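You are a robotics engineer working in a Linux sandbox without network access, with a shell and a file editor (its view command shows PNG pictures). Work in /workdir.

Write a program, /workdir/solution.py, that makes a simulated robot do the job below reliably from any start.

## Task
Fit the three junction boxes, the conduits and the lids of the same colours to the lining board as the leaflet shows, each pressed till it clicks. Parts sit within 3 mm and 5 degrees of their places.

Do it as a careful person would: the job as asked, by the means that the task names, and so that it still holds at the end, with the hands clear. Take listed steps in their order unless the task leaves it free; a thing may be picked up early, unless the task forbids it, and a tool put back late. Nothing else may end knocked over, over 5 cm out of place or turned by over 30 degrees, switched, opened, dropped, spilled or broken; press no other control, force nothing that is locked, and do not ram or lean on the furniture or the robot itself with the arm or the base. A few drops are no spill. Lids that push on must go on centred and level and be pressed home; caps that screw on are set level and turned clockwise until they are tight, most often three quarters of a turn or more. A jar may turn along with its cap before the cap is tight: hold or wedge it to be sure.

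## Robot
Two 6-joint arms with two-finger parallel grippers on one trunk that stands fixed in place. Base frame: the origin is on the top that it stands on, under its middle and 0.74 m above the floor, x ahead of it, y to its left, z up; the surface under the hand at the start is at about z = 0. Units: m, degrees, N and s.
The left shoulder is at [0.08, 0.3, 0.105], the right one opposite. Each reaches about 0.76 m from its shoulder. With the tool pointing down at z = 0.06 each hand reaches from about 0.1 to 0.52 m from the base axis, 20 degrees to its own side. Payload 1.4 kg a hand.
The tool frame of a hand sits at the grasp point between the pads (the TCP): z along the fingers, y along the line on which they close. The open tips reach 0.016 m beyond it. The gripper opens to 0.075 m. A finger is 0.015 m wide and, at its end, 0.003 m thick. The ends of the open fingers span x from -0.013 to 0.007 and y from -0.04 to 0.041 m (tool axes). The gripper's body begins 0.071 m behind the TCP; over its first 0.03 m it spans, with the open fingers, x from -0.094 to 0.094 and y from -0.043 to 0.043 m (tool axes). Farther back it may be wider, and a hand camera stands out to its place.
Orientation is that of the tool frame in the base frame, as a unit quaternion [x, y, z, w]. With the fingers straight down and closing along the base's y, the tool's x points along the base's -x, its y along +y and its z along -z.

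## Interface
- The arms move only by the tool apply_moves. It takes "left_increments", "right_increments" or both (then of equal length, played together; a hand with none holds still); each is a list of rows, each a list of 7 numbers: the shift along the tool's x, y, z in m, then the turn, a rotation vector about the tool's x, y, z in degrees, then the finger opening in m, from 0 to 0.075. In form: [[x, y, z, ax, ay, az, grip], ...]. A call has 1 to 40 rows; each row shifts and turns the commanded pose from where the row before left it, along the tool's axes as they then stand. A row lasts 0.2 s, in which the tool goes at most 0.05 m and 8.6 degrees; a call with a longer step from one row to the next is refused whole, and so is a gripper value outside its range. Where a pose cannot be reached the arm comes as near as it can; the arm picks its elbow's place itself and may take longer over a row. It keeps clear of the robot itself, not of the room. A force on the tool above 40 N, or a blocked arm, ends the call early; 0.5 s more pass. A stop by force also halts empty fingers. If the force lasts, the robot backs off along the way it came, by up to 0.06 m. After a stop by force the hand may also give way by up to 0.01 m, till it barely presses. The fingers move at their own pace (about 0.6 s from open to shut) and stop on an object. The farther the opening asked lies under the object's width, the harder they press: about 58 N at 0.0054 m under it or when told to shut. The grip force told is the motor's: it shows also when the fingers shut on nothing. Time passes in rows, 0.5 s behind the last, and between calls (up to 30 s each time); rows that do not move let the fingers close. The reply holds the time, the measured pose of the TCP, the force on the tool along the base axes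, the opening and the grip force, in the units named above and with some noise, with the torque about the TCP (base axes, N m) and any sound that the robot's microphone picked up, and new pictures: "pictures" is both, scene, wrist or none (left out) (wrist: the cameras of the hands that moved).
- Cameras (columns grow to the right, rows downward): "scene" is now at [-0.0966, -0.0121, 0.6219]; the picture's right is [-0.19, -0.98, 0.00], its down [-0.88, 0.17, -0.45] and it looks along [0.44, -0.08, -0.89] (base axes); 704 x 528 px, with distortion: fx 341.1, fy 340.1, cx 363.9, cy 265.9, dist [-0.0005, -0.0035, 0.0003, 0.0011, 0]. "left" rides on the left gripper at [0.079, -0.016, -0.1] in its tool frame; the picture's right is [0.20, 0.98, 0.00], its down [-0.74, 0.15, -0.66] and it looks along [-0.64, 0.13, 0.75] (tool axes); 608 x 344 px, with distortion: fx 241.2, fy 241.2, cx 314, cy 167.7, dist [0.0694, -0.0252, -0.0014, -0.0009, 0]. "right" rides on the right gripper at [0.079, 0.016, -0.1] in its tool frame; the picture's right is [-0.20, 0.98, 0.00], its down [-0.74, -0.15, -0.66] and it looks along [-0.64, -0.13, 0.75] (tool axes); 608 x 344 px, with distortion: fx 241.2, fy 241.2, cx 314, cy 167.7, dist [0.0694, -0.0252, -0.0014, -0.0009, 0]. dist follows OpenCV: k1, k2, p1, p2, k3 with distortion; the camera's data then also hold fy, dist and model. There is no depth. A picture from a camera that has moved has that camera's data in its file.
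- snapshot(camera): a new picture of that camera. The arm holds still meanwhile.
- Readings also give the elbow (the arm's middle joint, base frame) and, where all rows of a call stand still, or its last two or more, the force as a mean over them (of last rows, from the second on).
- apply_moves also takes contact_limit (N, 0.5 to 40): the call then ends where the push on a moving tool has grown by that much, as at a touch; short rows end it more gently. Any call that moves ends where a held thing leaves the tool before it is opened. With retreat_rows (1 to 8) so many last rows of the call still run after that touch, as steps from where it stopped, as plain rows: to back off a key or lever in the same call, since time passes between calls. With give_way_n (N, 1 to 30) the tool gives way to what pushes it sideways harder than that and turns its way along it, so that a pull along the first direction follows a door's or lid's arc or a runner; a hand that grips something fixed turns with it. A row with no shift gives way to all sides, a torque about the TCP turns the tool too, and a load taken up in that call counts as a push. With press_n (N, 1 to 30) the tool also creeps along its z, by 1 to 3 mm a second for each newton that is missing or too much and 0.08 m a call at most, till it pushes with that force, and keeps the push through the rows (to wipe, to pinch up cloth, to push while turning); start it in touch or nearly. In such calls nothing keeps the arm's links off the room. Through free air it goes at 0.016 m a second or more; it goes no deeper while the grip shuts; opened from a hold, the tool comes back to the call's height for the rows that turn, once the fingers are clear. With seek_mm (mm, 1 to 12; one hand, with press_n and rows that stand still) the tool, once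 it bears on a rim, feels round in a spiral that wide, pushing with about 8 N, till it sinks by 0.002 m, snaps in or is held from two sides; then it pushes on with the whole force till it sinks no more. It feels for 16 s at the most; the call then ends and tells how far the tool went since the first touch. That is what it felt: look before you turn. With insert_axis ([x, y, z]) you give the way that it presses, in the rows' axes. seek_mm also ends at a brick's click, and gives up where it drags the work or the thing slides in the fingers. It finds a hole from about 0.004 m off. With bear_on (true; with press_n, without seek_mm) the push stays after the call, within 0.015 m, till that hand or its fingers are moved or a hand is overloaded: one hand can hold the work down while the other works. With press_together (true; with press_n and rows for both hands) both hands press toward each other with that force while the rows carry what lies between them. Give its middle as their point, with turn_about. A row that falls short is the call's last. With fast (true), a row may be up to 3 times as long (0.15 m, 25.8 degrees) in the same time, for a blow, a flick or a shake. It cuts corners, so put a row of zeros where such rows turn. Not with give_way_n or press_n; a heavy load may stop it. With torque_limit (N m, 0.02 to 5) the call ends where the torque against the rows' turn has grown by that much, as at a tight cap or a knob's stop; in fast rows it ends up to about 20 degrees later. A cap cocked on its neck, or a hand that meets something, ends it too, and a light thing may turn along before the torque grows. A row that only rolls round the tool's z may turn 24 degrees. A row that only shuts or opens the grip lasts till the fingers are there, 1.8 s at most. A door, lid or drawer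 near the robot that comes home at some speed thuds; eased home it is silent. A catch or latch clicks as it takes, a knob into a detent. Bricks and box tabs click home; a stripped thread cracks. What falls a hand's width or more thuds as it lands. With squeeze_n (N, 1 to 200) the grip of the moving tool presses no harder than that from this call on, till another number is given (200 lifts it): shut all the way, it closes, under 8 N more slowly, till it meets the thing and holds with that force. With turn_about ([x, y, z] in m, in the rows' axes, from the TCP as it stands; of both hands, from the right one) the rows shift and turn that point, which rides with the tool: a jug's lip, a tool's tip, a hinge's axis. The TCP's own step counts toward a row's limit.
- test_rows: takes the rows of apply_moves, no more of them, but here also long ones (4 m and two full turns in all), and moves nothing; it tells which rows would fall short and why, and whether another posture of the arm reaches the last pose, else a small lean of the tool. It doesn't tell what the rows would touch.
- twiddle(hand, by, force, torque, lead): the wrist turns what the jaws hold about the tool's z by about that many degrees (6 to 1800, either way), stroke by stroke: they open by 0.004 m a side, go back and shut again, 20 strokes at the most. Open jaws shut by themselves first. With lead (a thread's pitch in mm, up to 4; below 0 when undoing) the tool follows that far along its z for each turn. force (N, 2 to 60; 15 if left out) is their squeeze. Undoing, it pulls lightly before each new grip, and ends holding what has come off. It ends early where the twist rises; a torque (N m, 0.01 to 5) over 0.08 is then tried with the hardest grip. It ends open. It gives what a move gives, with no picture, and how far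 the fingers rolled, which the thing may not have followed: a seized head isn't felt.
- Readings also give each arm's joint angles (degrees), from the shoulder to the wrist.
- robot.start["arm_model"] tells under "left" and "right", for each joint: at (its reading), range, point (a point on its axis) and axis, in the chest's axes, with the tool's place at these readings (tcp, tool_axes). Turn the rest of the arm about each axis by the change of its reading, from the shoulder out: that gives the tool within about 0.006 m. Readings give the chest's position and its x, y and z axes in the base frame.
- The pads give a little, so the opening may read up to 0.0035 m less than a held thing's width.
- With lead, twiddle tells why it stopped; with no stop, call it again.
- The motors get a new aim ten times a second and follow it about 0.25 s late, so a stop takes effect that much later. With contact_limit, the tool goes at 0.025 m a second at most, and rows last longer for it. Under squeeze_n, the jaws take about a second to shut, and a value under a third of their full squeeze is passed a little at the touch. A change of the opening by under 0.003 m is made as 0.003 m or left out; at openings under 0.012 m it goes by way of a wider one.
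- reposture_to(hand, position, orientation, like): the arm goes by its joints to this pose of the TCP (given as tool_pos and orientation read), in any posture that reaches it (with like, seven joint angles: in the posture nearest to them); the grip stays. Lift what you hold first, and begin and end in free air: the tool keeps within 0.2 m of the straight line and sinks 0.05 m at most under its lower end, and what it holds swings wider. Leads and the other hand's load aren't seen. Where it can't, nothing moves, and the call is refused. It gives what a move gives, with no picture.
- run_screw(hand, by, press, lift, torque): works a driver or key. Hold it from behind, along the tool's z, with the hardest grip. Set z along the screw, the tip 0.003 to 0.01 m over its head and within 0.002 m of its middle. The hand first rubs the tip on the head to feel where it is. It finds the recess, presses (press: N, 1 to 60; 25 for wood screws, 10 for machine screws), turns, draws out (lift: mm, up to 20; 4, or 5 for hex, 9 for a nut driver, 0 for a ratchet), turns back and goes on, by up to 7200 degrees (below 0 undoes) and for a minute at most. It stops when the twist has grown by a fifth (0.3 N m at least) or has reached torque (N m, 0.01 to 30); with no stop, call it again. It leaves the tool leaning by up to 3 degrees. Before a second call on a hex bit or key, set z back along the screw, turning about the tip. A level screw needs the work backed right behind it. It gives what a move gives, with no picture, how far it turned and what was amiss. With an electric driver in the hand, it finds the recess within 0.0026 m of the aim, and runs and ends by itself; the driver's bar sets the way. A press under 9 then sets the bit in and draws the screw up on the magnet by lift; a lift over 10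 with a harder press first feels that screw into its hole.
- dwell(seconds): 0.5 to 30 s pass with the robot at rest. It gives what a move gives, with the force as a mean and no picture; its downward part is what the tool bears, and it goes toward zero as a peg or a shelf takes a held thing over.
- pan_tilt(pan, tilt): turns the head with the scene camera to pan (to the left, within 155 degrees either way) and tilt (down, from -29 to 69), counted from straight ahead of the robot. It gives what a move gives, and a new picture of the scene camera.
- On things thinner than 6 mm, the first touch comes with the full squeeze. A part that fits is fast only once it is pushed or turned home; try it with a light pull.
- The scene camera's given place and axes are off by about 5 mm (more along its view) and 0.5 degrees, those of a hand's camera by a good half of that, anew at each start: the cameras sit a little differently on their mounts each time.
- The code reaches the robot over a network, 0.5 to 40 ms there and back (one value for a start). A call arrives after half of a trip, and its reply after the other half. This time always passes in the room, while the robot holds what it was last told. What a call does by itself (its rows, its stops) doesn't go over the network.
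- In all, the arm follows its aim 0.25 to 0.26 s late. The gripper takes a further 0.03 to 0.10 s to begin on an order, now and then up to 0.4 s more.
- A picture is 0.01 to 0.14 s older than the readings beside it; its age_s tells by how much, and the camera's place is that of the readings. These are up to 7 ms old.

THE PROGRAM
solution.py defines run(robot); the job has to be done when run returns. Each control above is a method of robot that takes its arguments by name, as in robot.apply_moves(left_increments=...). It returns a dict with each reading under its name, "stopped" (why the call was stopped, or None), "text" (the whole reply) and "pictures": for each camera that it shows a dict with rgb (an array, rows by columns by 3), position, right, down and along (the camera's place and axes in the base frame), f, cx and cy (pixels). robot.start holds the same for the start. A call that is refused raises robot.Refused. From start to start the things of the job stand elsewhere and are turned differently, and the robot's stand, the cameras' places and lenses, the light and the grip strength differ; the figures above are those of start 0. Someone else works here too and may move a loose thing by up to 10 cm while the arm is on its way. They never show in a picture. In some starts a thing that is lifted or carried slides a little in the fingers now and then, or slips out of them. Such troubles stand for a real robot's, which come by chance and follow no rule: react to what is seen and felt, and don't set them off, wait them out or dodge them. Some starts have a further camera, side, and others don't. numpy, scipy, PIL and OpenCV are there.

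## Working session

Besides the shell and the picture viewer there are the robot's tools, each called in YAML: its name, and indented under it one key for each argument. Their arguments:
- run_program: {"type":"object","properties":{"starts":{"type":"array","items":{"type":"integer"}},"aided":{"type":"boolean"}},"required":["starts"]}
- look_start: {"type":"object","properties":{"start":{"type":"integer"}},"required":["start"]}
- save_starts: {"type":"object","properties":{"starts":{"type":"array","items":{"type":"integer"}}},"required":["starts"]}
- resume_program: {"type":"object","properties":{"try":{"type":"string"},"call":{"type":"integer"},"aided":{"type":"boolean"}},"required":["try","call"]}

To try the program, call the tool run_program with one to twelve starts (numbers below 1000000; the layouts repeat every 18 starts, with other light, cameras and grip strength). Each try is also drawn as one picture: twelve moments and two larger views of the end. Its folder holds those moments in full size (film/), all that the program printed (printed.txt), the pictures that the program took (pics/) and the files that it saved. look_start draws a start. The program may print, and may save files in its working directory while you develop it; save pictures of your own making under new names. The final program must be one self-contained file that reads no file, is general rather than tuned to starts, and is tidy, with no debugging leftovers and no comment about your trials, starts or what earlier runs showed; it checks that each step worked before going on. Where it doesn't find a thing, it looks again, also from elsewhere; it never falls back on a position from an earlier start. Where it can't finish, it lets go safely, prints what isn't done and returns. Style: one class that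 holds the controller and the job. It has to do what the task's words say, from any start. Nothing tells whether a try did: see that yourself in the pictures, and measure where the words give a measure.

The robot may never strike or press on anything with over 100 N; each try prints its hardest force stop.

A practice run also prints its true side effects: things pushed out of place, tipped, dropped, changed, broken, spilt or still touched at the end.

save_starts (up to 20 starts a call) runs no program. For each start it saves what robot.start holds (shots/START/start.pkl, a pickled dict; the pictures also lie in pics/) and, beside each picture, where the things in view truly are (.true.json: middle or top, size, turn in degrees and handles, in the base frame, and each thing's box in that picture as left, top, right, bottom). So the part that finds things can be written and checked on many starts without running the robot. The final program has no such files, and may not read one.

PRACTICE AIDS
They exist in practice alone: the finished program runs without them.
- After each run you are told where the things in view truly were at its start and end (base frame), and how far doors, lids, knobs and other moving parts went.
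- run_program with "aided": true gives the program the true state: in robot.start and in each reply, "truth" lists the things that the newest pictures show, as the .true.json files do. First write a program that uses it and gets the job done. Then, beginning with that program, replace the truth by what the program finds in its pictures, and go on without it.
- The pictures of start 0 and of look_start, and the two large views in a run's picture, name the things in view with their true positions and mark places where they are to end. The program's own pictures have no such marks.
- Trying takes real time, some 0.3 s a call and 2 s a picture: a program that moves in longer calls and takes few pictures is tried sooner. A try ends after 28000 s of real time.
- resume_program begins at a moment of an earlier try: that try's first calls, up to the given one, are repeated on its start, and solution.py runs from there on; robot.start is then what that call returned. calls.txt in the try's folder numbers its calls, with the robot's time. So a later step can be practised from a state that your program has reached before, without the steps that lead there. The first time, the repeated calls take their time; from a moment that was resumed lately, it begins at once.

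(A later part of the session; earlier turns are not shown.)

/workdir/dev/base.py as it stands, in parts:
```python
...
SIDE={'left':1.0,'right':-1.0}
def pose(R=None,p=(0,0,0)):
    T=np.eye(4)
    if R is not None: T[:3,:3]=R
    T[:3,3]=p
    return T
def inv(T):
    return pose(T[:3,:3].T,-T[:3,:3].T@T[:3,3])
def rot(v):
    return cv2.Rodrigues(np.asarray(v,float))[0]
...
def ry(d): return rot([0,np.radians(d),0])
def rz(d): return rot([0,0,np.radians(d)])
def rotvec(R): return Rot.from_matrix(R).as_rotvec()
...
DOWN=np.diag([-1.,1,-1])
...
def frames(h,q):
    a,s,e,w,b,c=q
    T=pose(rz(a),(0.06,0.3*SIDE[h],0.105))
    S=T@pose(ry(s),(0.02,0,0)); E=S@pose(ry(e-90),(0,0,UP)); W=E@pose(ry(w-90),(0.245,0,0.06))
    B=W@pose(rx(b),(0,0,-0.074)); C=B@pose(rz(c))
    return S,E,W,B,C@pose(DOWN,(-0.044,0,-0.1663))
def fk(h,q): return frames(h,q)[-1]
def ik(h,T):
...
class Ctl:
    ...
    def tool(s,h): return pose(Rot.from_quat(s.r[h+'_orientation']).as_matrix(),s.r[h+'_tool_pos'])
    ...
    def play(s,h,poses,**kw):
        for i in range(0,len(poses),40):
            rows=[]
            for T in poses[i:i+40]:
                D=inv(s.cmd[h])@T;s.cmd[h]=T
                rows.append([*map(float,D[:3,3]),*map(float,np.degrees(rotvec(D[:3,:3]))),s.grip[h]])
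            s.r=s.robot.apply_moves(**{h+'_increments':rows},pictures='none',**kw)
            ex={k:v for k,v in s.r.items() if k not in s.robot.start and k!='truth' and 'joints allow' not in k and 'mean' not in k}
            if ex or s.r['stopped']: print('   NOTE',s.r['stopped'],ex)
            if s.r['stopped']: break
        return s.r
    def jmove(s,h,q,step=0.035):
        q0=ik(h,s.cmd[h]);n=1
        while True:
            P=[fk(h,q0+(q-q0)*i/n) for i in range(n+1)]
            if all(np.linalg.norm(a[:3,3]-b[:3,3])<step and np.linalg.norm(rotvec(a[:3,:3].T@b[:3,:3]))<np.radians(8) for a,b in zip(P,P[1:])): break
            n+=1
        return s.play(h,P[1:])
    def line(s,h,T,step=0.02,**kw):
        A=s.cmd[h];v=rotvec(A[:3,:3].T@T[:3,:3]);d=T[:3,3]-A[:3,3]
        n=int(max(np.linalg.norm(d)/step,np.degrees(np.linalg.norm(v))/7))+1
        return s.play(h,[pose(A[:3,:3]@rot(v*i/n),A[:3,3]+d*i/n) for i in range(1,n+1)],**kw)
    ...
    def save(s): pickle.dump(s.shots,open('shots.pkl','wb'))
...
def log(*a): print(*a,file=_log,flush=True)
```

run_program:
  starts: [16]
  aided: true

```text
start 16: the program ran to its end; ended at 128 s after 47 calls; force stops 0; side effects: none; picture: runs/008_start16/film.png
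truly, at the start (base frame, m): junction box middle [0.478, -0.208, 0.027], turned 27.0 degrees; box lid middle [0.232, -0.336, 0.014], turned 0.0 degrees; junction box middle [0.599, -0.234, 0.027], turned -42.0 degrees; box lid middle [0.289, -0.23, 0.014], turned 150.0 degrees; junction box middle [0.163, -0.093, 0.027], turned -47.0 degrees; box lid middle [0.335, -0.337, 0.014], turned -12.0 degrees; long conduit middle [0.4, 0.542, 0.01], turned -51.0 degrees; medium conduit middle [0.283, 0.271, 0.012], turned -173.0 degrees; short conduit middle [0.46, 0.306, 0.01], turned 21.0 degrees; leaflet middle [0.627, 0.084, 0.133], turned -92.0 degrees; insulating tape middle [0.71, 0.55, 0.01], turned -90.0 degrees
truly, at the end (base frame, m): junction box middle [0.478, -0.208, 0.027], turned 27.0 degrees; box lid middle [0.232, -0.336, 0.014], turned 0.0 degrees; junction box middle [0.599, -0.234, 0.027], turned -42.0 degrees; box lid middle [0.288, -0.23, 0.014], turned 150.0 degrees; junction box middle [0.163, -0.093, 0.027], turned -47.0 degrees; box lid middle [0.335, -0.337, 0.014], turned -12.0 degrees; long conduit middle [0.4, 0.542, 0.01], turned -51.0 degrees; medium conduit middle [0.283, 0.271, 0.012], turned -173.0 degrees; short conduit middle [0.46, 0.306, 0.01], turned 21.0 degrees; leaflet middle [0.627, 0.084, 0.133], turned -92.0 degrees; insulating tape middle [0.71, 0.55, 0.01], turned -90.0 degrees
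   NOTE stopped in row 26 (right hand): the force on the tool changed by as much as was asked; the commanded pose now lies on the row's line, as far along as the tool got {'stopped in row 26 (right hand)': "the force on the tool changed by as much as was asked; the commanded pose now lies on the row's line, as far along as the tool got"}
   NOTE stopped in row 26 (right hand): the force on the tool changed by as much as was asked; the commanded pose now lies on the row's line, as far along as the tool got {'stopped in row 26 (right hand)': "the force on the tool changed by as much as was asked; the commanded pose now lies on the row's line, as far along as the tool got"}
```

```bash
cd /workdir; cat runs/008_start16/log.txt | cut -c1-260
```

```text
arrive [-1.4 -1.8  0.7] [-0.4   0.75 -0.92] [-0.2   0.38 -0.51  0.93 -0.38 -0.65] [ 0.06  0.1  -0.13  0.11  0.03 -0.03] [4.5, 1.2, 2.5] 1.4
zero [-1.6 -1.6  0.6] [-0.43  0.88 -0.94] [-0.16  0.46 -0.56  1.02 -0.38 -0.72] [0.01 0.02 0.02 0.02 0.03 0.03] [2.8, 0.3, 1.3] 2.1
zero [-1.6 -1.6  0.5] [-0.43  0.88 -0.94] [-0.16  0.47 -0.53  0.99 -0.38 -0.72] [0.01 0.02 0.   0.04 0.03 0.03] [2.8, 1.0, 2.7] 2.8
zero [-1.6 -1.6  0.5] [-0.43  0.88 -0.94] [-0.16  0.47 -0.53  0.99 -0.38 -0.72] [0.01 0.02 0.   0.04 0.03 0.03] [2.1, 0.8, 1.2] 3.5
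dwell [-1.8 -1.6  0.3] [-0.44  0.86 -0.8 ] [-0.13  0.41 -0.44  0.95 -0.38 -0.61] [-0.01  0.07 -0.09  0.09  0.03 -0.08] [1.6, -0.4, 0.6] 9.1
dither [-0.2  0.3 -0.7] [0.06 0.11 0.17] [ 0.02  0.07  0.1  -0.06  0.11  0.12] [ 0.03  0.02  0.07 -0.   -0.06 -0.11] [-0.3, -0.1, -0.9] 11.8
dither [-1.2 -0.  -1.1] [0.04 0.23 0.17] [ 0.   -0.05  0.29 -0.02  0.12  0.14] [-0.04 -0.06 -0.02 -0.05 -0.07 -0.03] [-2.1, -0.4, -1.1] 14.5
up [-0.5  0.2 -3.1] [-0.01 -0.13  0.15] [ 0.1  -0.28  0.95 -0.8  -0.03  0.06] [-0.04  0.05  0.02 -0.05  0.08  0.06] [-2.2, -0.5, -1.4] 15.5
down [-1.4 -0.1  2.6] [0.04 0.23 0.17] [-0.01 -0.11 -0.5   0.83  0.12  0.16] [-0.03 -0.01 -0.03  0.01 -0.07 -0.04] [0.5, 0.9, 0.8] 19.2
up [-0.9  0.3 -1.9] [0.07 0.   0.28] [ 0.07 -0.23  0.64 -0.41  0.11  0.19] [-0.01 -0.   -0.06  0.06 -0.06 -0.07] [-1.5, -0.5, -3.8] 20.1
down [-0.4 -0.3  4. ] [0.09 0.   0.05] [-0.11 -0.11 -0.81  0.91  0.12  0.14] [ 0.07  0.   -0.02  0.02 -0.07 -0.02] [0.6, -0.3, 1.8] 23.9
up [-0.9 -0.1 -1.1] [0.08 0.   0.16] [-0.03 -0.23  0.45 -0.23  0.12  0.17] [-0.01 -0.    0.02  0.08  0.03 -0.06] [-1.9, -0.9, -2.8] 24.8
down [-1.5 -0.4  3.1] [0.05 0.24 0.04] [-0.09 -0.13 -0.6   0.96  0.12  0.1 ] [ 0.04  0.02 -0.04 -0.02 -0.07  0.02] [1.7, 0.8, 1.4] 28.5
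up [-0.7 -0.5 -0.9] [ 0.11 -0.11  0.05] [-0.14 -0.31  0.48 -0.29  0.13  0.16] [-0.01  0.08 -0.11  0.04 -0.07 -0.05] [0.3, 0.7, -1.9] 29.5
down [-2.2 -0.8  3.6] [0.01 0.47 0.04] [-0.15 -0.09 -0.75  1.3   0.14  0.16] [ 0.1  -0.03  0.02 -0.06 -0.09 -0.05] [0.6, 0.4, 2.2] 33.2
dither [-1.8 -0.4  1. ] [-0.18  0.19  0.14] [ 0.1  -0.2  -0.06  0.48 -0.13  0.08] [ 0.06 -0.01 -0.07  0.05  0.08  0.04] [0.4, 0.6, 0.0] 35.9
down [-1.8 -0.2  5.2] [ 0.01 -0.24  0.15] [ 0.07 -0.76 -0.52  1.05 -0.03  0.08] [-0.02 -0.02  0.06 -0.02 -0.02  0.03] [-0.3, 0.8, 3.1] 36.9
up [-0.8 -0.4 -1.9] [-0.14 -0.04  0.14] [ 0.05 -0.19  0.6  -0.41 -0.13  0.12] [ 0.   -0.02 -0.03 -0.06  0.08 -0.  ] [-0.3, -0.5, -1.8] 40.6
down [-2.  -0.2  5.8] [ 0.01 -0.24  0.15] [ 0.08 -0.82 -0.61  1.19 -0.03  0.07] [ 0.07  0.04 -0.05 -0.06 -0.02  0.04] [0.1, -0.2, 1.7] 41.5
up [-0.8 -0.2 -2. ] [-0.14 -0.04  0.14] [ 0.1  -0.18  0.61 -0.43 -0.14  0.07] [-0.04 -0.03  0.06 -0.03  0.09  0.04] [-1.1, 0.0, -1.8] 45.2
down [-0.1  0.1  5.8] [-0.06 -0.49  0.13] [ 0.14 -0.61 -0.79  0.93 -0.16  0.02] [-0.08  0.03  0.02 -0.1   0.11  0.09] [0.2, -0.3, 2.0] 46.2
up [-0.5 -0.5 -3.3] [-0.16  0.08  0.14] [ 0.01 -0.02  0.76 -0.63 -0.11  0.15] [-0.06  0.    0.   -0.03  0.06 -0.04] [-0.4, -0.9, -2.8] 49.9
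down [-1.3  0.1  4.2] [-0.08 -0.37  0.13] [ 0.2  -0.72 -0.33  0.7  -0.17 -0.03] [-0.04  0.14 -0.04  0.03  0.02  0.04] [0.6, 0.3, 2.6] 50.9
up [ 0.2 -0.2 -3.1] [-0.01 -0.13  0.15] [-0.02 -0.07  0.77 -0.82 -0.    0.18] [-0.02  0.06 -0.    0.05 -0.05 -0.06] [0.0, 0.7, -2.0] 54.6
dither [ 0.2 -0.  -0.7] [-0.04  0.11  0.02] [ 0.    0.15  0.02 -0.06 -0.01  0.02] [-0.04 -0.07  0.04 -0.    0.06 -0.01] [-0.6, 1.2, 0.1] 57.3
up high [-0.2  0.7 -1.5] [ 0.13 -0.22  0.05] [ 0.11 -0.31  0.63 -0.57  0.07 -0.08] [ 0.05 -0.11  0.11 -0.07 -0.02  0.09] [-3.1, -1.1, -4.6] 58.6
down [-0.5  0.3  1. ] [-0.12  0.56  0.03] [ 0.09  0.44 -0.62  0.75 -0.01 -0.06] [-0.03  0.05 -0.11  0.08  0.06 -0.03] [1.5, 0.9, 2.3] 60.0
dither [-0.6  0.1 -0.4] [-0.06  0.22  0.02] [ 0.06  0.09  0.01  0.13 -0.02 -0.03] [-0.   -0.    0.06  0.   -0.03 -0.05] [0.0, 0.2, -0.1] 62.7
far [1.5 4.2 2.9] [ 0.45 -0.33  0.41] [-0.02 -0.58  0.05  1.03  0.38  0.32] [ 0.02 -0.02  0.15 -0.13 -0.08 -0.02] [1.4, 4.2, -1.0] 67.9
back [ 4.2 -1.   0.3] [-0.25 -0.27 -0.69] [-0.24  0.65 -0.63 -0.25 -0.39 -0.39] [-0.01 -0.07 -0.01 -0.01  0.04 -0.  ] [2.8, 1.5, 0.7] 73.0
far [3.4 6.5 0.4] [ 0.69 -0.24  0.56] [ 0.26 -0.89  1.    0.62  0.21  0.24] [ 0.04 -0.01  0.   -0.02 -0.01 -0.04] [-0.1, -1.7, 0.0] 78.2
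back [ 4.7 -1.   0. ] [-0.16 -0.61 -0.92] [-0.27  0.44 -0.36 -0.65 -0.42 -0.58] [ 0.03 -0.05  0.03 -0.01 -0.03 -0.11] [2.3, 0.6, -0.4] 83.3
far [2.9 5.6 1.5] [ 0.45 -0.33  0.41] [ 0.15 -0.91  0.81  0.59  0.32  0.16] [-0.05  0.01 -0.01  0.01  0.08  0.04] [0.7, 6.1, -1.9] 88.5
back [ 4.6 -1.1  0.1] [-0.08 -0.48 -0.8 ] [-0.36  0.52 -0.46 -0.52 -0.27 -0.39] [ 0.12 -0.03  0.02 -0.04 -0.08 -0.19] [4.7, 0.2, 2.1] 93.6
dither [-1.2 -1.1 -0.9] [-0.17  0.2   0.01] [-0.1  -0.09  0.27  0.05 -0.1   0.14] [ 0.06 -0.03 -0.01 -0.01 -0.05 -0.12] [-1.2, -0.1, -1.1] 96.4
reposture [-1.2 -0.7 -1. ] [-0.17  0.2   0.01] [-0.01 -0.07  0.28  0.02 -0.12  0.05] [ 0.07 -0.04 -0.02  0.01 -0.03 -0.04] [0.8, -0.8, -0.4] 97.1
t: 97.1
left_tool_pos: [0.3988, 0.2945, 0.1087]
left_orientation: [-0.001, 1.0, -0.006, -0.002]
left_force: [0.4, -0.3, -0.1]
left_torque: [-0.02, 0.04, -0.01]
left_finger_gap: 0.0749
left_grip_force: 0.0
left_joint angles: [0.5, 24.9, 0.0, 77.9, 77.4, 89.3, 0.5]
left_elbow: [0.1908, 0.299, 0.3441]
right_tool_pos: [0.2988, -0.2507, 0.119]
right_orientation: [-0.173, 0.98, 0.017, 0.101]
right_force: [0.8, -0.8, -0.4]
right_torque: [-0.04, 0.02, 0.02]
right_finger_gap: 0.0749
right_grip_force: 0.0
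right_joint angles: [12.1, -7.5, 0.0, 112.0, 63.8, 88.5, -7.8]
right_elbow: [0.046, -0.303, 0.367]
chest position: [0.0, -0.0, 0.1051]
chest axes: [[1.0, 0.0, 0.0], [0.0, 1.0, 0.0], [0.0, 0.0, 1.0]]
head pan, tilt: [5.5, 56.2]
dither [-0.7  0.3 -0.8] [-0.06  0.22  0.02] [ 0.11  0.08  0.11  0.04 -0.03 -0.08] [-0.05  0.01  0.06 -0.    0.08  0.09] [0.8, -0.5, -0.5] 99.8
contact [ 1.   0.4 44.1] [ 0.01 -0.13 -0.07] [ 0.05 -4.99 -6.44 11.29 -0.04 -0.12] [ 0.01  0.    0.05 -0.03  0.09  0.03] [-0.3, -0.7, 0.3] 105.6
t: 105.6
left_tool_pos: [0.3988, 0.2945, 0.1087]
left_orientation: [-0.001, 1.0, -0.006, -0.002]
left_force: [-0.2, 0.4, 0.8]
left_torque: [-0.01, 0.0, -0.01]
left_finger_gap: 0.0749
left_grip_force: 0.0
left_joint angles: [0.5, 24.9, 0.0, 77.9, 77.4, 89.3, 0.5]
left_elbow: [0.1908, 0.299, 0.3441]
right_tool_pos: [0.301, -0.2496, 0.0291]
right_orientation: [-0.172, 0.979, 0.018, 0.104]
right_force: [-0.3, -0.7, 0.3]
right_torque: [0.02, 0.01, 0.04]
right_finger_gap: 0.0749
right_grip_force: 0.1
right_joint angles: [12.1, -3.2, 0.0, 129.2, 42.0, 88.3, -7.7]
right_elbow: [0.0649, -0.2991, 0.3692]
right joints allow a turn about the tool's z of: [130.0, -110.0]
chest position: [0.0, -0.0, 0.1051]
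chest axes: [[1.0, 0.0, 0.0], [0.0, 1.0, 0.0], [0.0, 0.0, 1.0]]
head pan, tilt: [5.5, 56.2]
stopped in row 26 (right hand): the force on the tool changed by as much as was asked; the commanded pose now lies on the row's line, as far along as the tool got
dwell [ 1.   0.4 44.1] [ 0.01 -0.13 -0.07] [ 0.05 -4.99 -6.44 11.29 -0.04 -0.12] [ 0.01  0.    0.05 -0.03  0.09  0.03] [0.1, 0.2, 0.2] 107.1
dither [-1.5 -0.2 -0.3] [ 0.06  0.37 -0.11] [-0.07  0.02  0.05  0.28  0.13 -0.07] [-0.02 -0.02 -0.   -0.01 -0.04  0.1 ] [-0.2, -0.2, 0.2] 109.9
back [-1.3 -0.1 -6.7] [-0.19  1.01 -0.07] [ 0.02  0.71  0.88 -0.57  0.01 -0.09] [-0.06 -0.02 -0.02  0.01  0.14  0.01] [0.0, -0.7, -2.9] 111.4
dither [-0.6 -0.5 -1.5] [-0.06  0.22  0.02] [-0.07  0.07  0.28 -0.11  0.01  0.1 ] [ 0.03 -0.08  0.09 -0.05 -0.06 -0.08] [-0.5, -0.6, -0.7] 114.1
contact [ 1.5  0.5 44.1] [-0.09 -0.26  0.02] [ 0.14 -4.98 -6.44 11.18 -0.16 -0.08] [-0.08  0.09 -0.05 -0.02  0.11 -0.01] [-0.2, 0.1, 1.9] 119.8
t: 119.8
left_tool_pos: [0.3988, 0.2946, 0.1087]
left_orientation: [-0.001, 1.0, -0.006, -0.002]
left_force: [0.7, 0.0, 0.5]
left_torque: [-0.01, -0.04, -0.02]
left_finger_gap: 0.0749
left_grip_force: 0.0
left_joint angles: [0.5, 24.9, 0.0, 77.9, 77.4, 89.3, 0.5]
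left_elbow: [0.1908, 0.299, 0.3441]
right_tool_pos: [0.3015, -0.2495, 0.0291]
right_orientation: [-0.173, 0.979, 0.017, 0.105]
right_force: [-0.2, 0.1, 1.9]
right_torque: [0.05, 0.0, 0.01]
right_finger_gap: 0.0749
right_grip_force: 0.1
right_joint angles: [12.1, -3.1, 0.0, 129.1, 41.9, 88.4, -7.7]
right_elbow: [0.066, -0.299, 0.3691]
right joints allow a turn about the tool's z of: [130.0, -110.0]
chest position: [0.0, -0.0, 0.1051]
chest axes: [[1.0, 0.0, 0.0], [0.0, 1.0, 0.0], [0.0, 0.0, 1.0]]
head pan, tilt: [5.5, 56.2]
stopped in row 26 (right hand): the force on the tool changed by as much as was asked; the commanded pose now lies on the row's line, as far along as the tool got
dwell [ 1.5  0.2 44.2] [-0.09 -0.26  0.02] [ 0.07 -5.   -6.45 11.21 -0.15 -0.02] [-0.11  0.11 -0.04  0.06  0.1   0.03] [1.3, 0.6, 1.2] 121.3
dither [-1.6  0.2 -0.1] [ 0.19  0.28 -0.1 ] [-0.05 -0.11  0.12  0.22  0.23 -0.1 ] [-0.06  0.03 -0.07  0.04  0.07  0.03] [0.1, -0.3, 0.2] 124.0
back [-1.   0.1 -5.4] [-0.07  0.91  0.05] [-0.01  0.66  0.63 -0.38  0.14  0.04] [-0.03  0.02  0.04  0.02  0.02 -0.02] [-1.1, -0.3, -2.5] 125.6
dither [-1.1 -0.  -1.4] [0.01 0.47 0.04] [-0.02  0.19  0.14  0.12  0.12  0.04] [-0.02 -0.    0.03  0.01  0.03  0.08] [-0.7, -0.2, -1.0] 128.3
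```

```bash
cd /workdir; cat > dev/e4.py <<'E'
def run(robot):
    c=Ctl(robot);h='right';rng=np.random.default_rng(0)
    log(robot.start['text'][:700])
    T0=pose(rz(20)@ry(-12)@DOWN,(0.3,-0.25,0.13));q0=ik(h,T0)
    def rep(tag):
        D=c.tool(h);T=c.cmd[h]
        log(tag,((D[:3,3]-T[:3,3])*1000).round(1),np.degrees(rotvec(D[:3,:3]@T[:3,:3].T)).round(2),(ik(h,D)-ik(h,T)).round(2),c.r[h+'_force'],c.r['t'])
    c.jmove(h,q0);rep('arrive')
    sg=np.array([1,1,-1,1,1,1]);lag=np.array([.2,.65,.7,.7,.5,.45])
    def dith():
        q=ik(h,c.cmd[h]);c.play(h,[fk(h,q+(2*(1-i/10))*(-1)**i*lag*sg) for i in range(11)]);rep('dither')
    dith()
    up=lambda T,d:pose(None,(0,0,d))@T
    for n in (2,5,15):
        for i in range(5):
            T=T0@pose(rot(rng.normal(size=3)*0.01),rng.normal(size=3)*0.002)
            c.line(h,up(T,0.03));rep('up');c.line(h,T,0.0301/n);rep('down%d'%n)
        dith()
E
cat dev/base.py dev/e4.py > solution.py
```

```text
(no output)
```

run_program:
  starts: [16]
  aided: true

```text
start 16: the program ran to its end; ended at 56 s after 35 calls; force stops 0; side effects: none; picture: runs/009_start16/film.png
truly, at the start (base frame, m): junction box middle [0.478, -0.208, 0.027], turned 27.0 degrees; box lid middle [0.232, -0.336, 0.014], turned 0.0 degrees; junction box middle [0.599, -0.234, 0.027], turned -42.0 degrees; box lid middle [0.289, -0.23, 0.014], turned 150.0 degrees; junction box middle [0.163, -0.093, 0.027], turned -47.0 degrees; box lid middle [0.335, -0.337, 0.014], turned -12.0 degrees; long conduit middle [0.4, 0.542, 0.01], turned -51.0 degrees; medium conduit middle [0.283, 0.271, 0.012], turned -173.0 degrees; short conduit middle [0.46, 0.306, 0.01], turned 21.0 degrees; leaflet middle [0.627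, 0.084, 0.133], turned -92.0 degrees; insulating tape middle [0.71, 0.55, 0.01], turned -90.0 degrees
truly, at the end (base frame, m): junction box middle [0.478, -0.208, 0.027], turned 27.0 degrees; box lid middle [0.232, -0.336, 0.014], turned 0.0 degrees; junction box middle [0.599, -0.234, 0.027], turned -42.0 degrees; box lid middle [0.289, -0.23, 0.014], turned 150.0 degrees; junction box middle [0.163, -0.093, 0.027], turned -47.0 degrees; box lid middle [0.335, -0.337, 0.014], turned -12.0 degrees; long conduit middle [0.4, 0.542, 0.01], turned -51.0 degrees; medium conduit middle [0.283, 0.271, 0.012], turned -173.0 degrees; short conduit middle [0.46, 0.306, 0.01], turned 21.0 degrees; leaflet middle [0.627, 0.084, 0.133], turned -92.0 degrees; insulating tape middle [0.71, 0.55, 0.01], turned -90.0 degrees
```

```bash
cd /workdir; cat runs/009_start16/log.txt | cut -c1-260
```

```text
t: 0.0
left_tool_pos: [0.3988, 0.2946, 0.1088]
left_orientation: [-0.001, 1.0, -0.006, -0.002]
left_force: [-0.3, -0.7, -0.5]
left_torque: [-0.01, -0.02, -0.02]
left_finger_gap: 0.0749
left_grip_force: 0.0
left_joint angles: [0.5, 24.9, 0.0, 77.8, 77.4, 89.3, 0.5]
left_elbow: [0.1908, 0.299, 0.3441]
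right_tool_pos: [0.4, -0.2951, 0.1243]
right_orientation: [0.003, 1.0, 0.004, 0.0]
right_force: [0.7, -0.5, 0.1]
right_torque: [0.02, -0.02, 0.02]
right_finger_gap: 0.0749
right_grip_force: 0.0
right_joint angles: [0.5, 25.3, 0.0, 73.8, 80.9, 89.5, 0.7]
right_elbow: [0.193, -0.2991, 0.3439]
chest position: [0.0, -0.0, 0.1051]
chest axes: [[1.0, 0.0, 0.0], [0.0, 1.0, 0.0], [0.0, 0.0, 1.0]]
head pa
arrive [-1.1 -1.5  0.7] [-0.4   0.75 -0.92] [-0.15  0.46 -0.58  0.91 -0.39 -0.7 ] [3.6, 0.6, 2.5] 1.4
dither [-0.5 -0.3 -1. ] [0.07 0.12 0.05] [-0.11 -0.03  0.25 -0.12  0.13  0.14] [-0.8, -0.7, -0.9] 4.1
up [ 0.8  1.  -1.2] [ 0.18 -0.48  0.19] [ 0.14 -0.3   0.56 -0.77  0.09  0.03] [-2.2, 0.0, -2.5] 5.0
down2 [-0.3  0.5  2.5] [0.08 0.09 0.18] [ 0.07  0.04 -0.59  0.63  0.12  0.09] [-1.0, 1.4, 1.0] 6.0
up [ 0.6  0.5 -1.8] [ 0.37 -0.46 -0.03] [-0.09 -0.39  0.78 -0.92  0.27  0.01] [-3.8, -1.4, -4.5] 6.9
down2 [-1.1  1.1  1.9] [0.24 0.21 0.09] [ 0.11 -0.02 -0.41  0.58  0.27 -0.08] [2.0, -0.6, 1.3] 7.8
up [ 0.  -0.7 -5.7] [-0.61  0.26 -0.29] [ 0.2   0.14  1.18 -0.96 -0.64 -0.37] [-1.7, 0.8, -2.8] 8.7
down2 [-0.8 -0.9 -0.9] [-0.65  0.37 -0.18] [ 0.2   0.24 -0.01  0.25 -0.63 -0.26] [2.4, 0.9, 2.3] 9.7
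up [-0.2  0.  -4.8] [0.35 0.43 0.25] [-0.27  0.15  0.97 -0.75  0.52  0.42] [2.7, -1.5, -0.5] 10.7
down2 [-0.8 -0.3 -0.7] [0.19 0.75 0.13] [-0.25  0.47 -0.25  0.49  0.4   0.31] [1.6, -0.2, 2.2] 11.6
up [ 0.2  0.5 -2. ] [ 0.46 -0.24  0.18] [-0.16 -0.3   0.71 -0.74  0.46  0.25] [-0.4, -1.2, 0.5] 12.6
down2 [-0.9 -0.1  1.2] [0.13 0.3  0.15] [-0.1   0.06 -0.34  0.55  0.24  0.21] [1.7, 0.5, 1.7] 13.5
dither [-0.9 -0.3 -0.7] [0.03 0.28 0.02] [-0.08  0.04  0.11  0.12  0.11  0.08] [-0.5, -0.5, -0.7] 16.2
up [ 0.  -0.7 -5.7] [-0.43  0.28  0.09] [ 0.1   0.14  1.17 -0.94 -0.36  0.06] [1.6, 2.3, -1.1] 17.2
down5 [-0.6 -1.2 -1. ] [-0.59  0.5   0.06] [ 0.09  0.38 -0.12  0.35 -0.47  0.07] [2.7, -0.3, 1.8] 18.7
up [ 0.9 -1.6 -6. ] [-0.36  0.16 -0.05] [-0.19  0.17  1.22 -1.16 -0.28  0.2 ] [-0.7, 0.7, -2.2] 19.6
down5 [-0.9 -1.  -0.2] [-0.45  0.61  0.07] [ 0.03  0.4  -0.31  0.6  -0.31  0.11] [2.3, 0.7, 1.5] 21.1
up [-1.1 -0.5 -1. ] [ 0.75 -0.43  0.22] [-0.48 -0.84  0.97 -0.71  0.77  0.56] [-1.8, -2.1, -2.5] 22.1
down5 [-1.7 -0.1  2. ] [0.67 0.03 0.21] [-0.38 -0.48 -0.04  0.41  0.77  0.44] [0.4, -0.3, 1.8] 23.6
up [-0.7  0.4 -2.4] [ 0.57 -0.25  0.16] [-0.21 -0.54  1.03 -0.86  0.56  0.26] [-4.1, -0.8, -4.1] 24.5
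down5 [-1.6  0.6  1.7] [0.46 0.31 0.27] [-0.12 -0.11 -0.29  0.61  0.58  0.29] [1.0, -0.9, 1.9] 26.1
up [ 0.6 -0.5 -5.9] [-0.57  0.48 -0.2 ] [ 0.17  0.46  0.94 -0.83 -0.53 -0.27] [1.5, 1.9, -0.4] 27.0
down5 [-1.  -1.3 -0. ] [-0.75  0.79 -0.09] [ 0.14  0.59 -0.53  0.85 -0.62 -0.12] [3.0, 0.3, 1.3] 28.5
dither [-0.9 -0.2 -1.1] [ 0.05  0.23 -0.13] [-0.08 -0.01  0.25 -0.04  0.08 -0.07] [0.8, -0.2, -0.2] 31.3
up [ 0.1 -0.5 -5. ] [0.37 0.19 0.36] [-0.38 -0.04  1.18 -1.01  0.55  0.64] [-1.4, -1.5, -2.4] 32.2
down15 [-0.2  0.2 -0.8] [0.32 0.53 0.37] [-0.22  0.39 -0.17  0.25  0.53  0.49] [1.3, -0.9, 2.1] 35.7
up [-0.9  0.6 -3.5] [ 0.85 -0.12  0.33] [-0.34 -0.53  1.27 -1.03  0.93  0.5 ] [-3.2, -0.5, -3.4] 36.7
down15 [-0.7  1.   0.6] [0.79 0.35 0.2 ] [-0.29  0.06 -0.21  0.32  0.92  0.33] [-0.2, 0.4, 2.1] 40.2
up [ 1.   1.2 -7.2] [-0.01  0.66  0.45] [ 0.15  0.65  1.06 -1.06  0.19  0.26] [2.2, 0.6, -0.7] 41.1
down15 [ 0.8  0.7 -1.7] [0.04 0.55 0.22] [ 0.03  0.68 -0.22  0.08  0.19  0.16] [0.4, 0.5, 1.3] 44.6
up [ 0.7  0.  -4. ] [ 0.07 -0.44 -0.22] [-0.02 -0.39  1.27 -1.33 -0.06 -0.19] [-2.2, -0.4, -2.1] 45.6
down15 [-0.3 -0.2 -1.8] [-0.07  0.36 -0.22] [-0.03  0.26  0.18 -0.07 -0.03 -0.19] [0.0, 0.5, 1.6] 49.1
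up [ 1.3 -0.5 -9.3] [-0.48  0.58  0.12] [ 0.09  0.64  1.54 -1.51 -0.35  0.1 ] [0.3, -0.5, -1.5] 50.0
down15 [-0.1 -1.2 -4.5] [-0.49  0.7   0.01] [-0.02  0.65  0.43 -0.3  -0.34  0.1 ] [1.6, 0.8, 1.0] 53.6
dither [-0.7  0.3 -5.1] [-0.07  0.18  0.17] [ 0.13  0.04  1.11 -0.96 -0.02  0.04] [-3.1, -1.6, -1.1] 56.3
```

```bash
cd /workdir
python3 - <<'E'
s=open('/workdir/dev/base.py').read()
s=s.replace("""                D=inv(s.cmd[h])@T;s.cmd[h]=T
                rows.append([*map(float,D[:3,3]),*map(float,np.degrees(rotvec(D[:3,:3]))),s.grip[h]])""","""                D=inv(s.cmd[h])@T;d=D[:3,3].round(4);v=np.degrees(rotvec(D[:3,:3])).round(1);s.cmd[h]=s.cmd[h]@pose(rot(np.radians(v)),d)
                rows.append([*map(float,d),*map(float,v),s.grip[h]])""")
open('/workdir/dev/base.py','w').write(s)
E
cat > dev/e5.py <<'E'
def run(robot):
    c=Ctl(robot)
    for h,s in SIDE.items():
        q=c.q(h);c.jmove(h,np.array([q[0],-15,85,70,0,0.]));c.jmove(h,np.array([s*135,-15,85,70,0,0.]));c.jmove(h,np.array([s*135,35,75,65,0,0.]))
    for pan,tilt in((0,55),(-45,55),(45,55)):
        r=robot.pan_tilt(pan=pan,tilt=tilt);p=dict(r['pictures']['scene']);p['truth']=r.get('truth');p['cam']='scene';c.shots.append(p)
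    c.save()
E
cat dev/base.py dev/e5.py > solution.py; cd dev; python3 -c "
from base import *
for q in ([0,-15,85,70,0,0],[135,35,75,65,0,0]): print([F[:3,3] for F in frames('left',q)])"
```

```text
[array([0.08 , 0.3  , 0.105]), array([0.0117, 0.3   , 0.36  ]), array([0.2214, 0.3   , 0.5002]), array([0.2689, 0.3   , 0.4435]), array([0.3421, 0.3   , 0.2878])]
[array([0.0459, 0.3141, 0.105 ]), array([-0.0612,  0.4212,  0.3213]), array([-0.2385,  0.5985,  0.2938]), array([-0.2431,  0.6031,  0.2201]), array([-0.2223,  0.5823,  0.0506])]
```

run_program:
  starts: [18,19,20,21,22,23,24,25,26]
  aided: true

```text
start 18: the program ran to its end; ended at 21 s after 9 calls; force stops 0; side effects: none; picture: runs/010_start18/film.png
truly, at the start (base frame, m): junction box middle [0.555, -0.403, 0.027], turned 74.0 degrees; box lid middle [0.406, -0.584, 0.014], turned 58.0 degrees; junction box middle [0.344, -0.439, 0.027], turned 38.0 degrees; box lid middle [0.203, -0.387, 0.014], turned 101.0 degrees; junction box middle [0.462, -0.375, 0.027], turned 82.0 degrees; box lid middle [0.087, -0.473, 0.014], turned -53.0 degrees; long conduit middle [0.277, 0.281, 0.019], turned 180.0 degrees; medium conduit middle [0.297, 0.361, 0.01], turned 178.0 degrees; short conduit middle [0.418, 0.158, 0.01], turned -179.0 degrees; insulating tape middle [0.71, 0.4, 0.01], turned -90.0 degrees; leaflet middle [0.572, -0.085, 0.133], turned -96.0 degrees
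truly, at the end (base frame, m): box lid middle [0.203, -0.387, 0.014], turned 101.0 degrees; junction box middle [0.462, -0.375, 0.027], turned 82.0 degrees; long conduit middle [0.277, 0.281, 0.019], turned 180.0 degrees; medium conduit middle [0.297, 0.361, 0.01], turned 178.0 degrees; short conduit middle [0.418, 0.158, 0.01], turned -179.0 degrees

start 19: the program ran to its end; ended at 21 s after 9 calls; force stops 0; side effects: none; picture: runs/010_start19/film.png
truly, at the start (base frame, m): junction box middle [0.284, -0.375, 0.027], turned -162.0 degrees; box lid middle [0.15, -0.426, 0.014], turned -17.0 degrees; junction box middle [0.549, -0.406, 0.027], turned -130.0 degrees; box lid middle [0.198, -0.556, 0.014], turned -36.0 degrees; junction box middle [0.41, -0.445, 0.027], turned 3.0 degrees; box lid middle [0.312, -0.6, 0.014], turned -82.0 degrees; long conduit middle [0.36, 0.306, 0.022], turned 0.0 degrees; medium conduit middle [0.36, 0.244, 0.022], turned 0.0 degrees; short conduit middle [0.433, 0.145, 0.012], turned 144.0 degrees; insulating tape middle [0.71, 0.4, 0.01], turned -90.0 degrees; leaflet middle [0.614, -0.051, 0.133], turned -99.0 degrees
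truly, at the end (base frame, m): junction box middle [0.284, -0.375, 0.027], turned -162.0 degrees; junction box middle [0.549, -0.406, 0.027], turned -130.0 degrees; long conduit middle [0.36, 0.306, 0.022], turned 0.0 degrees; medium conduit middle [0.36, 0.244, 0.022], turned 0.0 degrees; short conduit middle [0.433, 0.145, 0.012], turned 144.0 degrees

start 20: the program ran to its end; ended at 22 s after 9 calls; force stops 0; side effects: none; picture: runs/010_start20/film.png
truly, at the start (base frame, m): junction box middle [0.245, -0.337, 0.027], turned -177.0 degrees; box lid middle [0.304, -0.449, 0.014], turned -119.0 degrees; junction box middle [0.387, -0.268, 0.027], turned -167.0 degrees; box lid middle [0.146, -0.188, 0.014], turned -180.0 degrees; junction box middle [0.299, -0.256, 0.027], turned -87.0 degrees; box lid middle [0.55, -0.429, 0.014], turned 36.0 degrees; long conduit middle [0.365, 0.466, 0.01], turned -20.0 degrees; medium conduit middle [0.36, 0.344, 0.022], turned 0.0 degrees; short conduit middle [0.461, 0.264, 0.01], turned 168.0 degrees; leaflet middle [0.582, -0.079, 0.133], turned -97.0 degrees; insulating tape middle [0.71, 0.5, 0.01], turned -90.0 degrees
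truly, at the end (base frame, m): junction box middle [0.245, -0.337, 0.027], turned -177.0 degrees; junction box middle [0.387, -0.268, 0.027], turned -167.0 degrees; box lid middle [0.146, -0.188, 0.014], turned -180.0 degrees; junction box middle [0.299, -0.256, 0.027], turned -87.0 degrees; long conduit middle [0.365, 0.466, 0.01], turned -20.0 degrees; medium conduit middle [0.36, 0.344, 0.022], turned 0.0 degrees; short conduit middle [0.461, 0.264, 0.01], turned 168.0 degrees

start 21: the program ran to its end; ended at 22 s after 9 calls; force stops 0; side effects: none; picture: runs/010_start21/film.png
truly, at the start (base frame, m): junction box middle [0.515, -0.262, 0.027], turned -37.0 degrees; box lid middle [0.459, -0.507, 0.014], turned 155.0 degrees; junction box middle [0.362, -0.378, 0.027], turned 21.0 degrees; box lid middle [0.311, -0.495, 0.014], turned -63.0 degrees; junction box middle [0.242, -0.308, 0.027], turned 49.0 degrees; box lid middle [0.193, -0.48, 0.014], turned 73.0 degrees; long conduit middle [0.351, 0.499, 0.01], turned -4.0 degrees; medium conduit middle [0.36, 0.344, 0.022], turned 0.0 degrees; short conduit middle [0.302, 0.218, 0.012], turned -86.0 degrees; leaflet middle [0.569, 0.088, 0.133], turned -75.0 degrees; insulating tape middle [0.71, 0.5, 0.01], turned -90.0 degrees
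truly, at the end (base frame, m): junction box middle [0.515, -0.262, 0.027], turned -37.0 degrees; junction box middle [0.362, -0.378, 0.027], turned 21.0 degrees; junction box middle [0.242, -0.308, 0.027], turned 49.0 degrees; long conduit middle [0.351, 0.499, 0.01], turned -4.0 degrees; medium conduit middle [0.36, 0.344, 0.022], turned 0.0 degrees; short conduit middle [0.302, 0.218, 0.012], turned -86.0 degrees

start 22: the program ran to its end; ended at 21 s after 9 calls; force stops 0; side effects: none; picture: runs/010_start22/film.png
truly, at the start (base frame, m): junction box middle [0.126, -0.618, 0.027], turned -34.0 degrees; box lid middle [0.274, -0.551, 0.014], turned -173.0 degrees; junction box middle [0.394, -0.513, 0.027], turned 66.0 degrees; box lid middle [0.136, -0.499, 0.014], turned 63.0 degrees; junction box middle [0.514, -0.696, 0.027], turned -65.0 degrees; box lid middle [0.585, -0.59, 0.014], turned -117.0 degrees; long conduit middle [0.288, 0.267, 0.01], turned 22.0 degrees; medium conduit middle [0.237, 0.064, 0.016], turned 31.0 degrees; short conduit middle [0.476, -0.134, 0.01], turned -176.0 degrees; insulating tape middle [0.71, 0.3, 0.01], turned -90.0 degrees
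truly, at the end (base frame, m): long conduit middle [0.288, 0.267, 0.01], turned 22.0 degrees; medium conduit middle [0.237, 0.064, 0.016], turned 31.0 degrees; short conduit middle [0.476, -0.134, 0.01], turned -176.0 degrees

start 23: the program ran to its end; ended at 22 s after 9 calls; force stops 0; side effects: none; picture: runs/010_start23/film.png
truly, at the start (base frame, m): junction box middle [0.182, -0.092, 0.027], turned 83.0 degrees; box lid middle [0.294, -0.302, 0.014], turned -19.0 degrees; junction box middle [0.465, -0.136, 0.027], turned 15.0 degrees; box lid middle [0.181, -0.177, 0.014], turned -118.0 degrees; junction box middle [0.428, -0.259, 0.027], turned 133.0 degrees; box lid middle [0.342, -0.113, 0.014], turned 42.0 degrees; long conduit middle [0.375, 0.717, 0.01], turned 35.0 degrees; medium conduit middle [0.256, 0.506, 0.017], turned -170.0 degrees; short conduit middle [0.325, 0.442, 0.01], turned 80.0 degrees; leaflet middle [0.614, 0.198, 0.133], turned -78.0 degrees
truly, at the end (base frame, m): junction box middle [0.182, -0.092, 0.027], turned 83.0 degrees; box lid middle [0.294, -0.302, 0.014], turned -19.0 degrees; junction box middle [0.465, -0.136, 0.027], turned 15.0 degrees; box lid middle [0.181, -0.177, 0.014], turned -118.0 degrees; junction box middle [0.428, -0.259, 0.027], turned 133.0 degrees; box lid middle [0.342, -0.113, 0.014], turned 42.0 degrees; long conduit middle [0.375, 0.717, 0.01], turned 35.0 degrees; medium conduit middle [0.256, 0.506, 0.017], turned -170.0 degrees; short conduit middle [0.325, 0.442, 0.01], turned 80.0 degrees

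start 24: the program ran to its end; ended at 22 s after 9 calls; force stops 0; side effects: none; picture: runs/010_start24/film.png
truly, at the start (base frame, m): junction box middle [0.314, -0.243, 0.027], turned 86.0 degrees; box lid middle [0.35, -0.07, 0.014], turned 44.0 degrees; junction box middle [0.551, -0.225, 0.027], turned -167.0 degrees; box lid middle [0.144, -0.161, 0.014], turned -46.0 degrees; junction box middle [0.16, -0.051, 0.027], turned 176.0 degrees; box lid middle [0.12, 0.104, 0.014], turned 170.0 degrees; long conduit middle [0.357, 0.7, 0.01], turned -6.0 degrees; medium conduit middle [0.36, 0.544, 0.022], turned 0.0 degrees; short conduit middle [0.472, 0.242, 0.01], turned 3.0 degrees; leaflet middle [0.639, 0.246, 0.133], turned -90.0 degrees
truly, at the end (base frame, m): junction box middle [0.314, -0.243, 0.027], turned 86.0 degrees; box lid middle [0.35, -0.07, 0.014], turned 44.0 degrees; junction box middle [0.551, -0.225, 0.027], turned -167.0 degrees; box lid middle [0.144, -0.161, 0.014], turned -46.0 degrees; junction box middle [0.16, -0.051, 0.027], turned 176.0 degrees; box lid middle [0.12, 0.104, 0.014], turned 170.0 degrees; long conduit middle [0.357, 0.7, 0.01], turned -6.0 degrees; medium conduit middle [0.36, 0.544, 0.022], turned 0.0 degrees; short conduit middle [0.472, 0.242, 0.01], turned 3.0 degrees

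start 25: the program ran to its end; ended at 22 s after 9 calls; force stops 0; side effects: none; picture: runs/010_start25/film.png
truly, at the start (base frame, m): junction box middle [0.116, -0.04, 0.027], turned 66.0 degrees; box lid middle [0.501, -0.182, 0.014], turned -16.0 degrees; junction box middle [0.474, -0.072, 0.027], turned 171.0 degrees; box lid middle [0.3, -0.196, 0.014], turned -107.0 degrees; junction box middle [0.339, -0.106, 0.027], turned -17.0 degrees; box lid middle [0.399, -0.226, 0.014], turned 75.0 degrees; long conduit middle [0.36, 0.606, 0.022], turned 0.0 degrees; medium conduit middle [0.445, 0.444, 0.01], turned 8.0 degrees; short conduit middle [0.433, 0.666, 0.01], turned 94.0 degrees; leaflet middle [0.611, 0.188, 0.133], turned -89.0 degrees
truly, at the end (base frame, m): junction box middle [0.116, -0.04, 0.027], turned 66.0 degrees; box lid middle [0.501, -0.182, 0.014], turned -16.0 degrees; junction box middle [0.474, -0.072, 0.027], turned 171.0 degrees; box lid middle [0.3, -0.196, 0.014], turned -107.0 degrees; junction box middle [0.339, -0.106, 0.027], turned -17.0 degrees; box lid middle [0.399, -0.226, 0.014], turned 75.0 degrees; long conduit middle [0.36, 0.606, 0.022], turned 0.0 degrees; medium conduit middle [0.445, 0.444, 0.01], turned 8.0 degrees; short conduit middle [0.433, 0.666, 0.01], turned 94.0 degrees

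start 26: the program ran to its end; ended at 22 s after 9 calls; force stops 0; side effects: none; picture: runs/010_start26/film.png
truly, at the start (base frame, m): junction box middle [0.331, -0.179, 0.027], turned 121.0 degrees; box lid middle [0.526, -0.366, 0.014], turned 19.0 degrees; junction box middle [0.289, -0.35, 0.027], turned -147.0 degrees; box lid middle [0.452, -0.184, 0.014], turned 102.0 degrees; junction box middle [0.118, -0.12, 0.027], turned -140.0 degrees; box lid middle [0.39, -0.329, 0.014], turned -39.0 degrees; long conduit middle [0.36, 0.506, 0.022], turned 0.0 degrees; medium conduit middle [0.36, 0.444, 0.022], turned 0.0 degrees; short conduit middle [0.36, 0.384, 0.022], turned -90.0 degrees; leaflet middle [0.567, 0.132, 0.133], turned -88.0 degrees; insulating tape middle [0.71, 0.6, 0.01], turned -90.0 degrees
truly, at the end (base frame, m): junction box middle [0.331, -0.179, 0.027], turned 121.0 degrees; box lid middle [0.526, -0.366, 0.014], turned 19.0 degrees; junction box middle [0.289, -0.35, 0.027], turned -147.0 degrees; box lid middle [0.452, -0.184, 0.014], turned 102.0 degrees; junction box middle [0.118, -0.12, 0.027], turned -140.0 degrees; box lid middle [0.39, -0.329, 0.014], turned -39.0 degrees; long conduit middle [0.36, 0.506, 0.022], turned 0.0 degrees; medium conduit middle [0.36, 0.444, 0.022], turned 0.0 degrees; short conduit middle [0.36, 0.384, 0.022], turned -90.0 degrees
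```

```bash
cd /workdir; sed -i 's/s\*135,35,75,65/s*137,38,50,75/' dev/e5.py; cat dev/base.py dev/e5.py > solution.py
```

```text
(no output)
```

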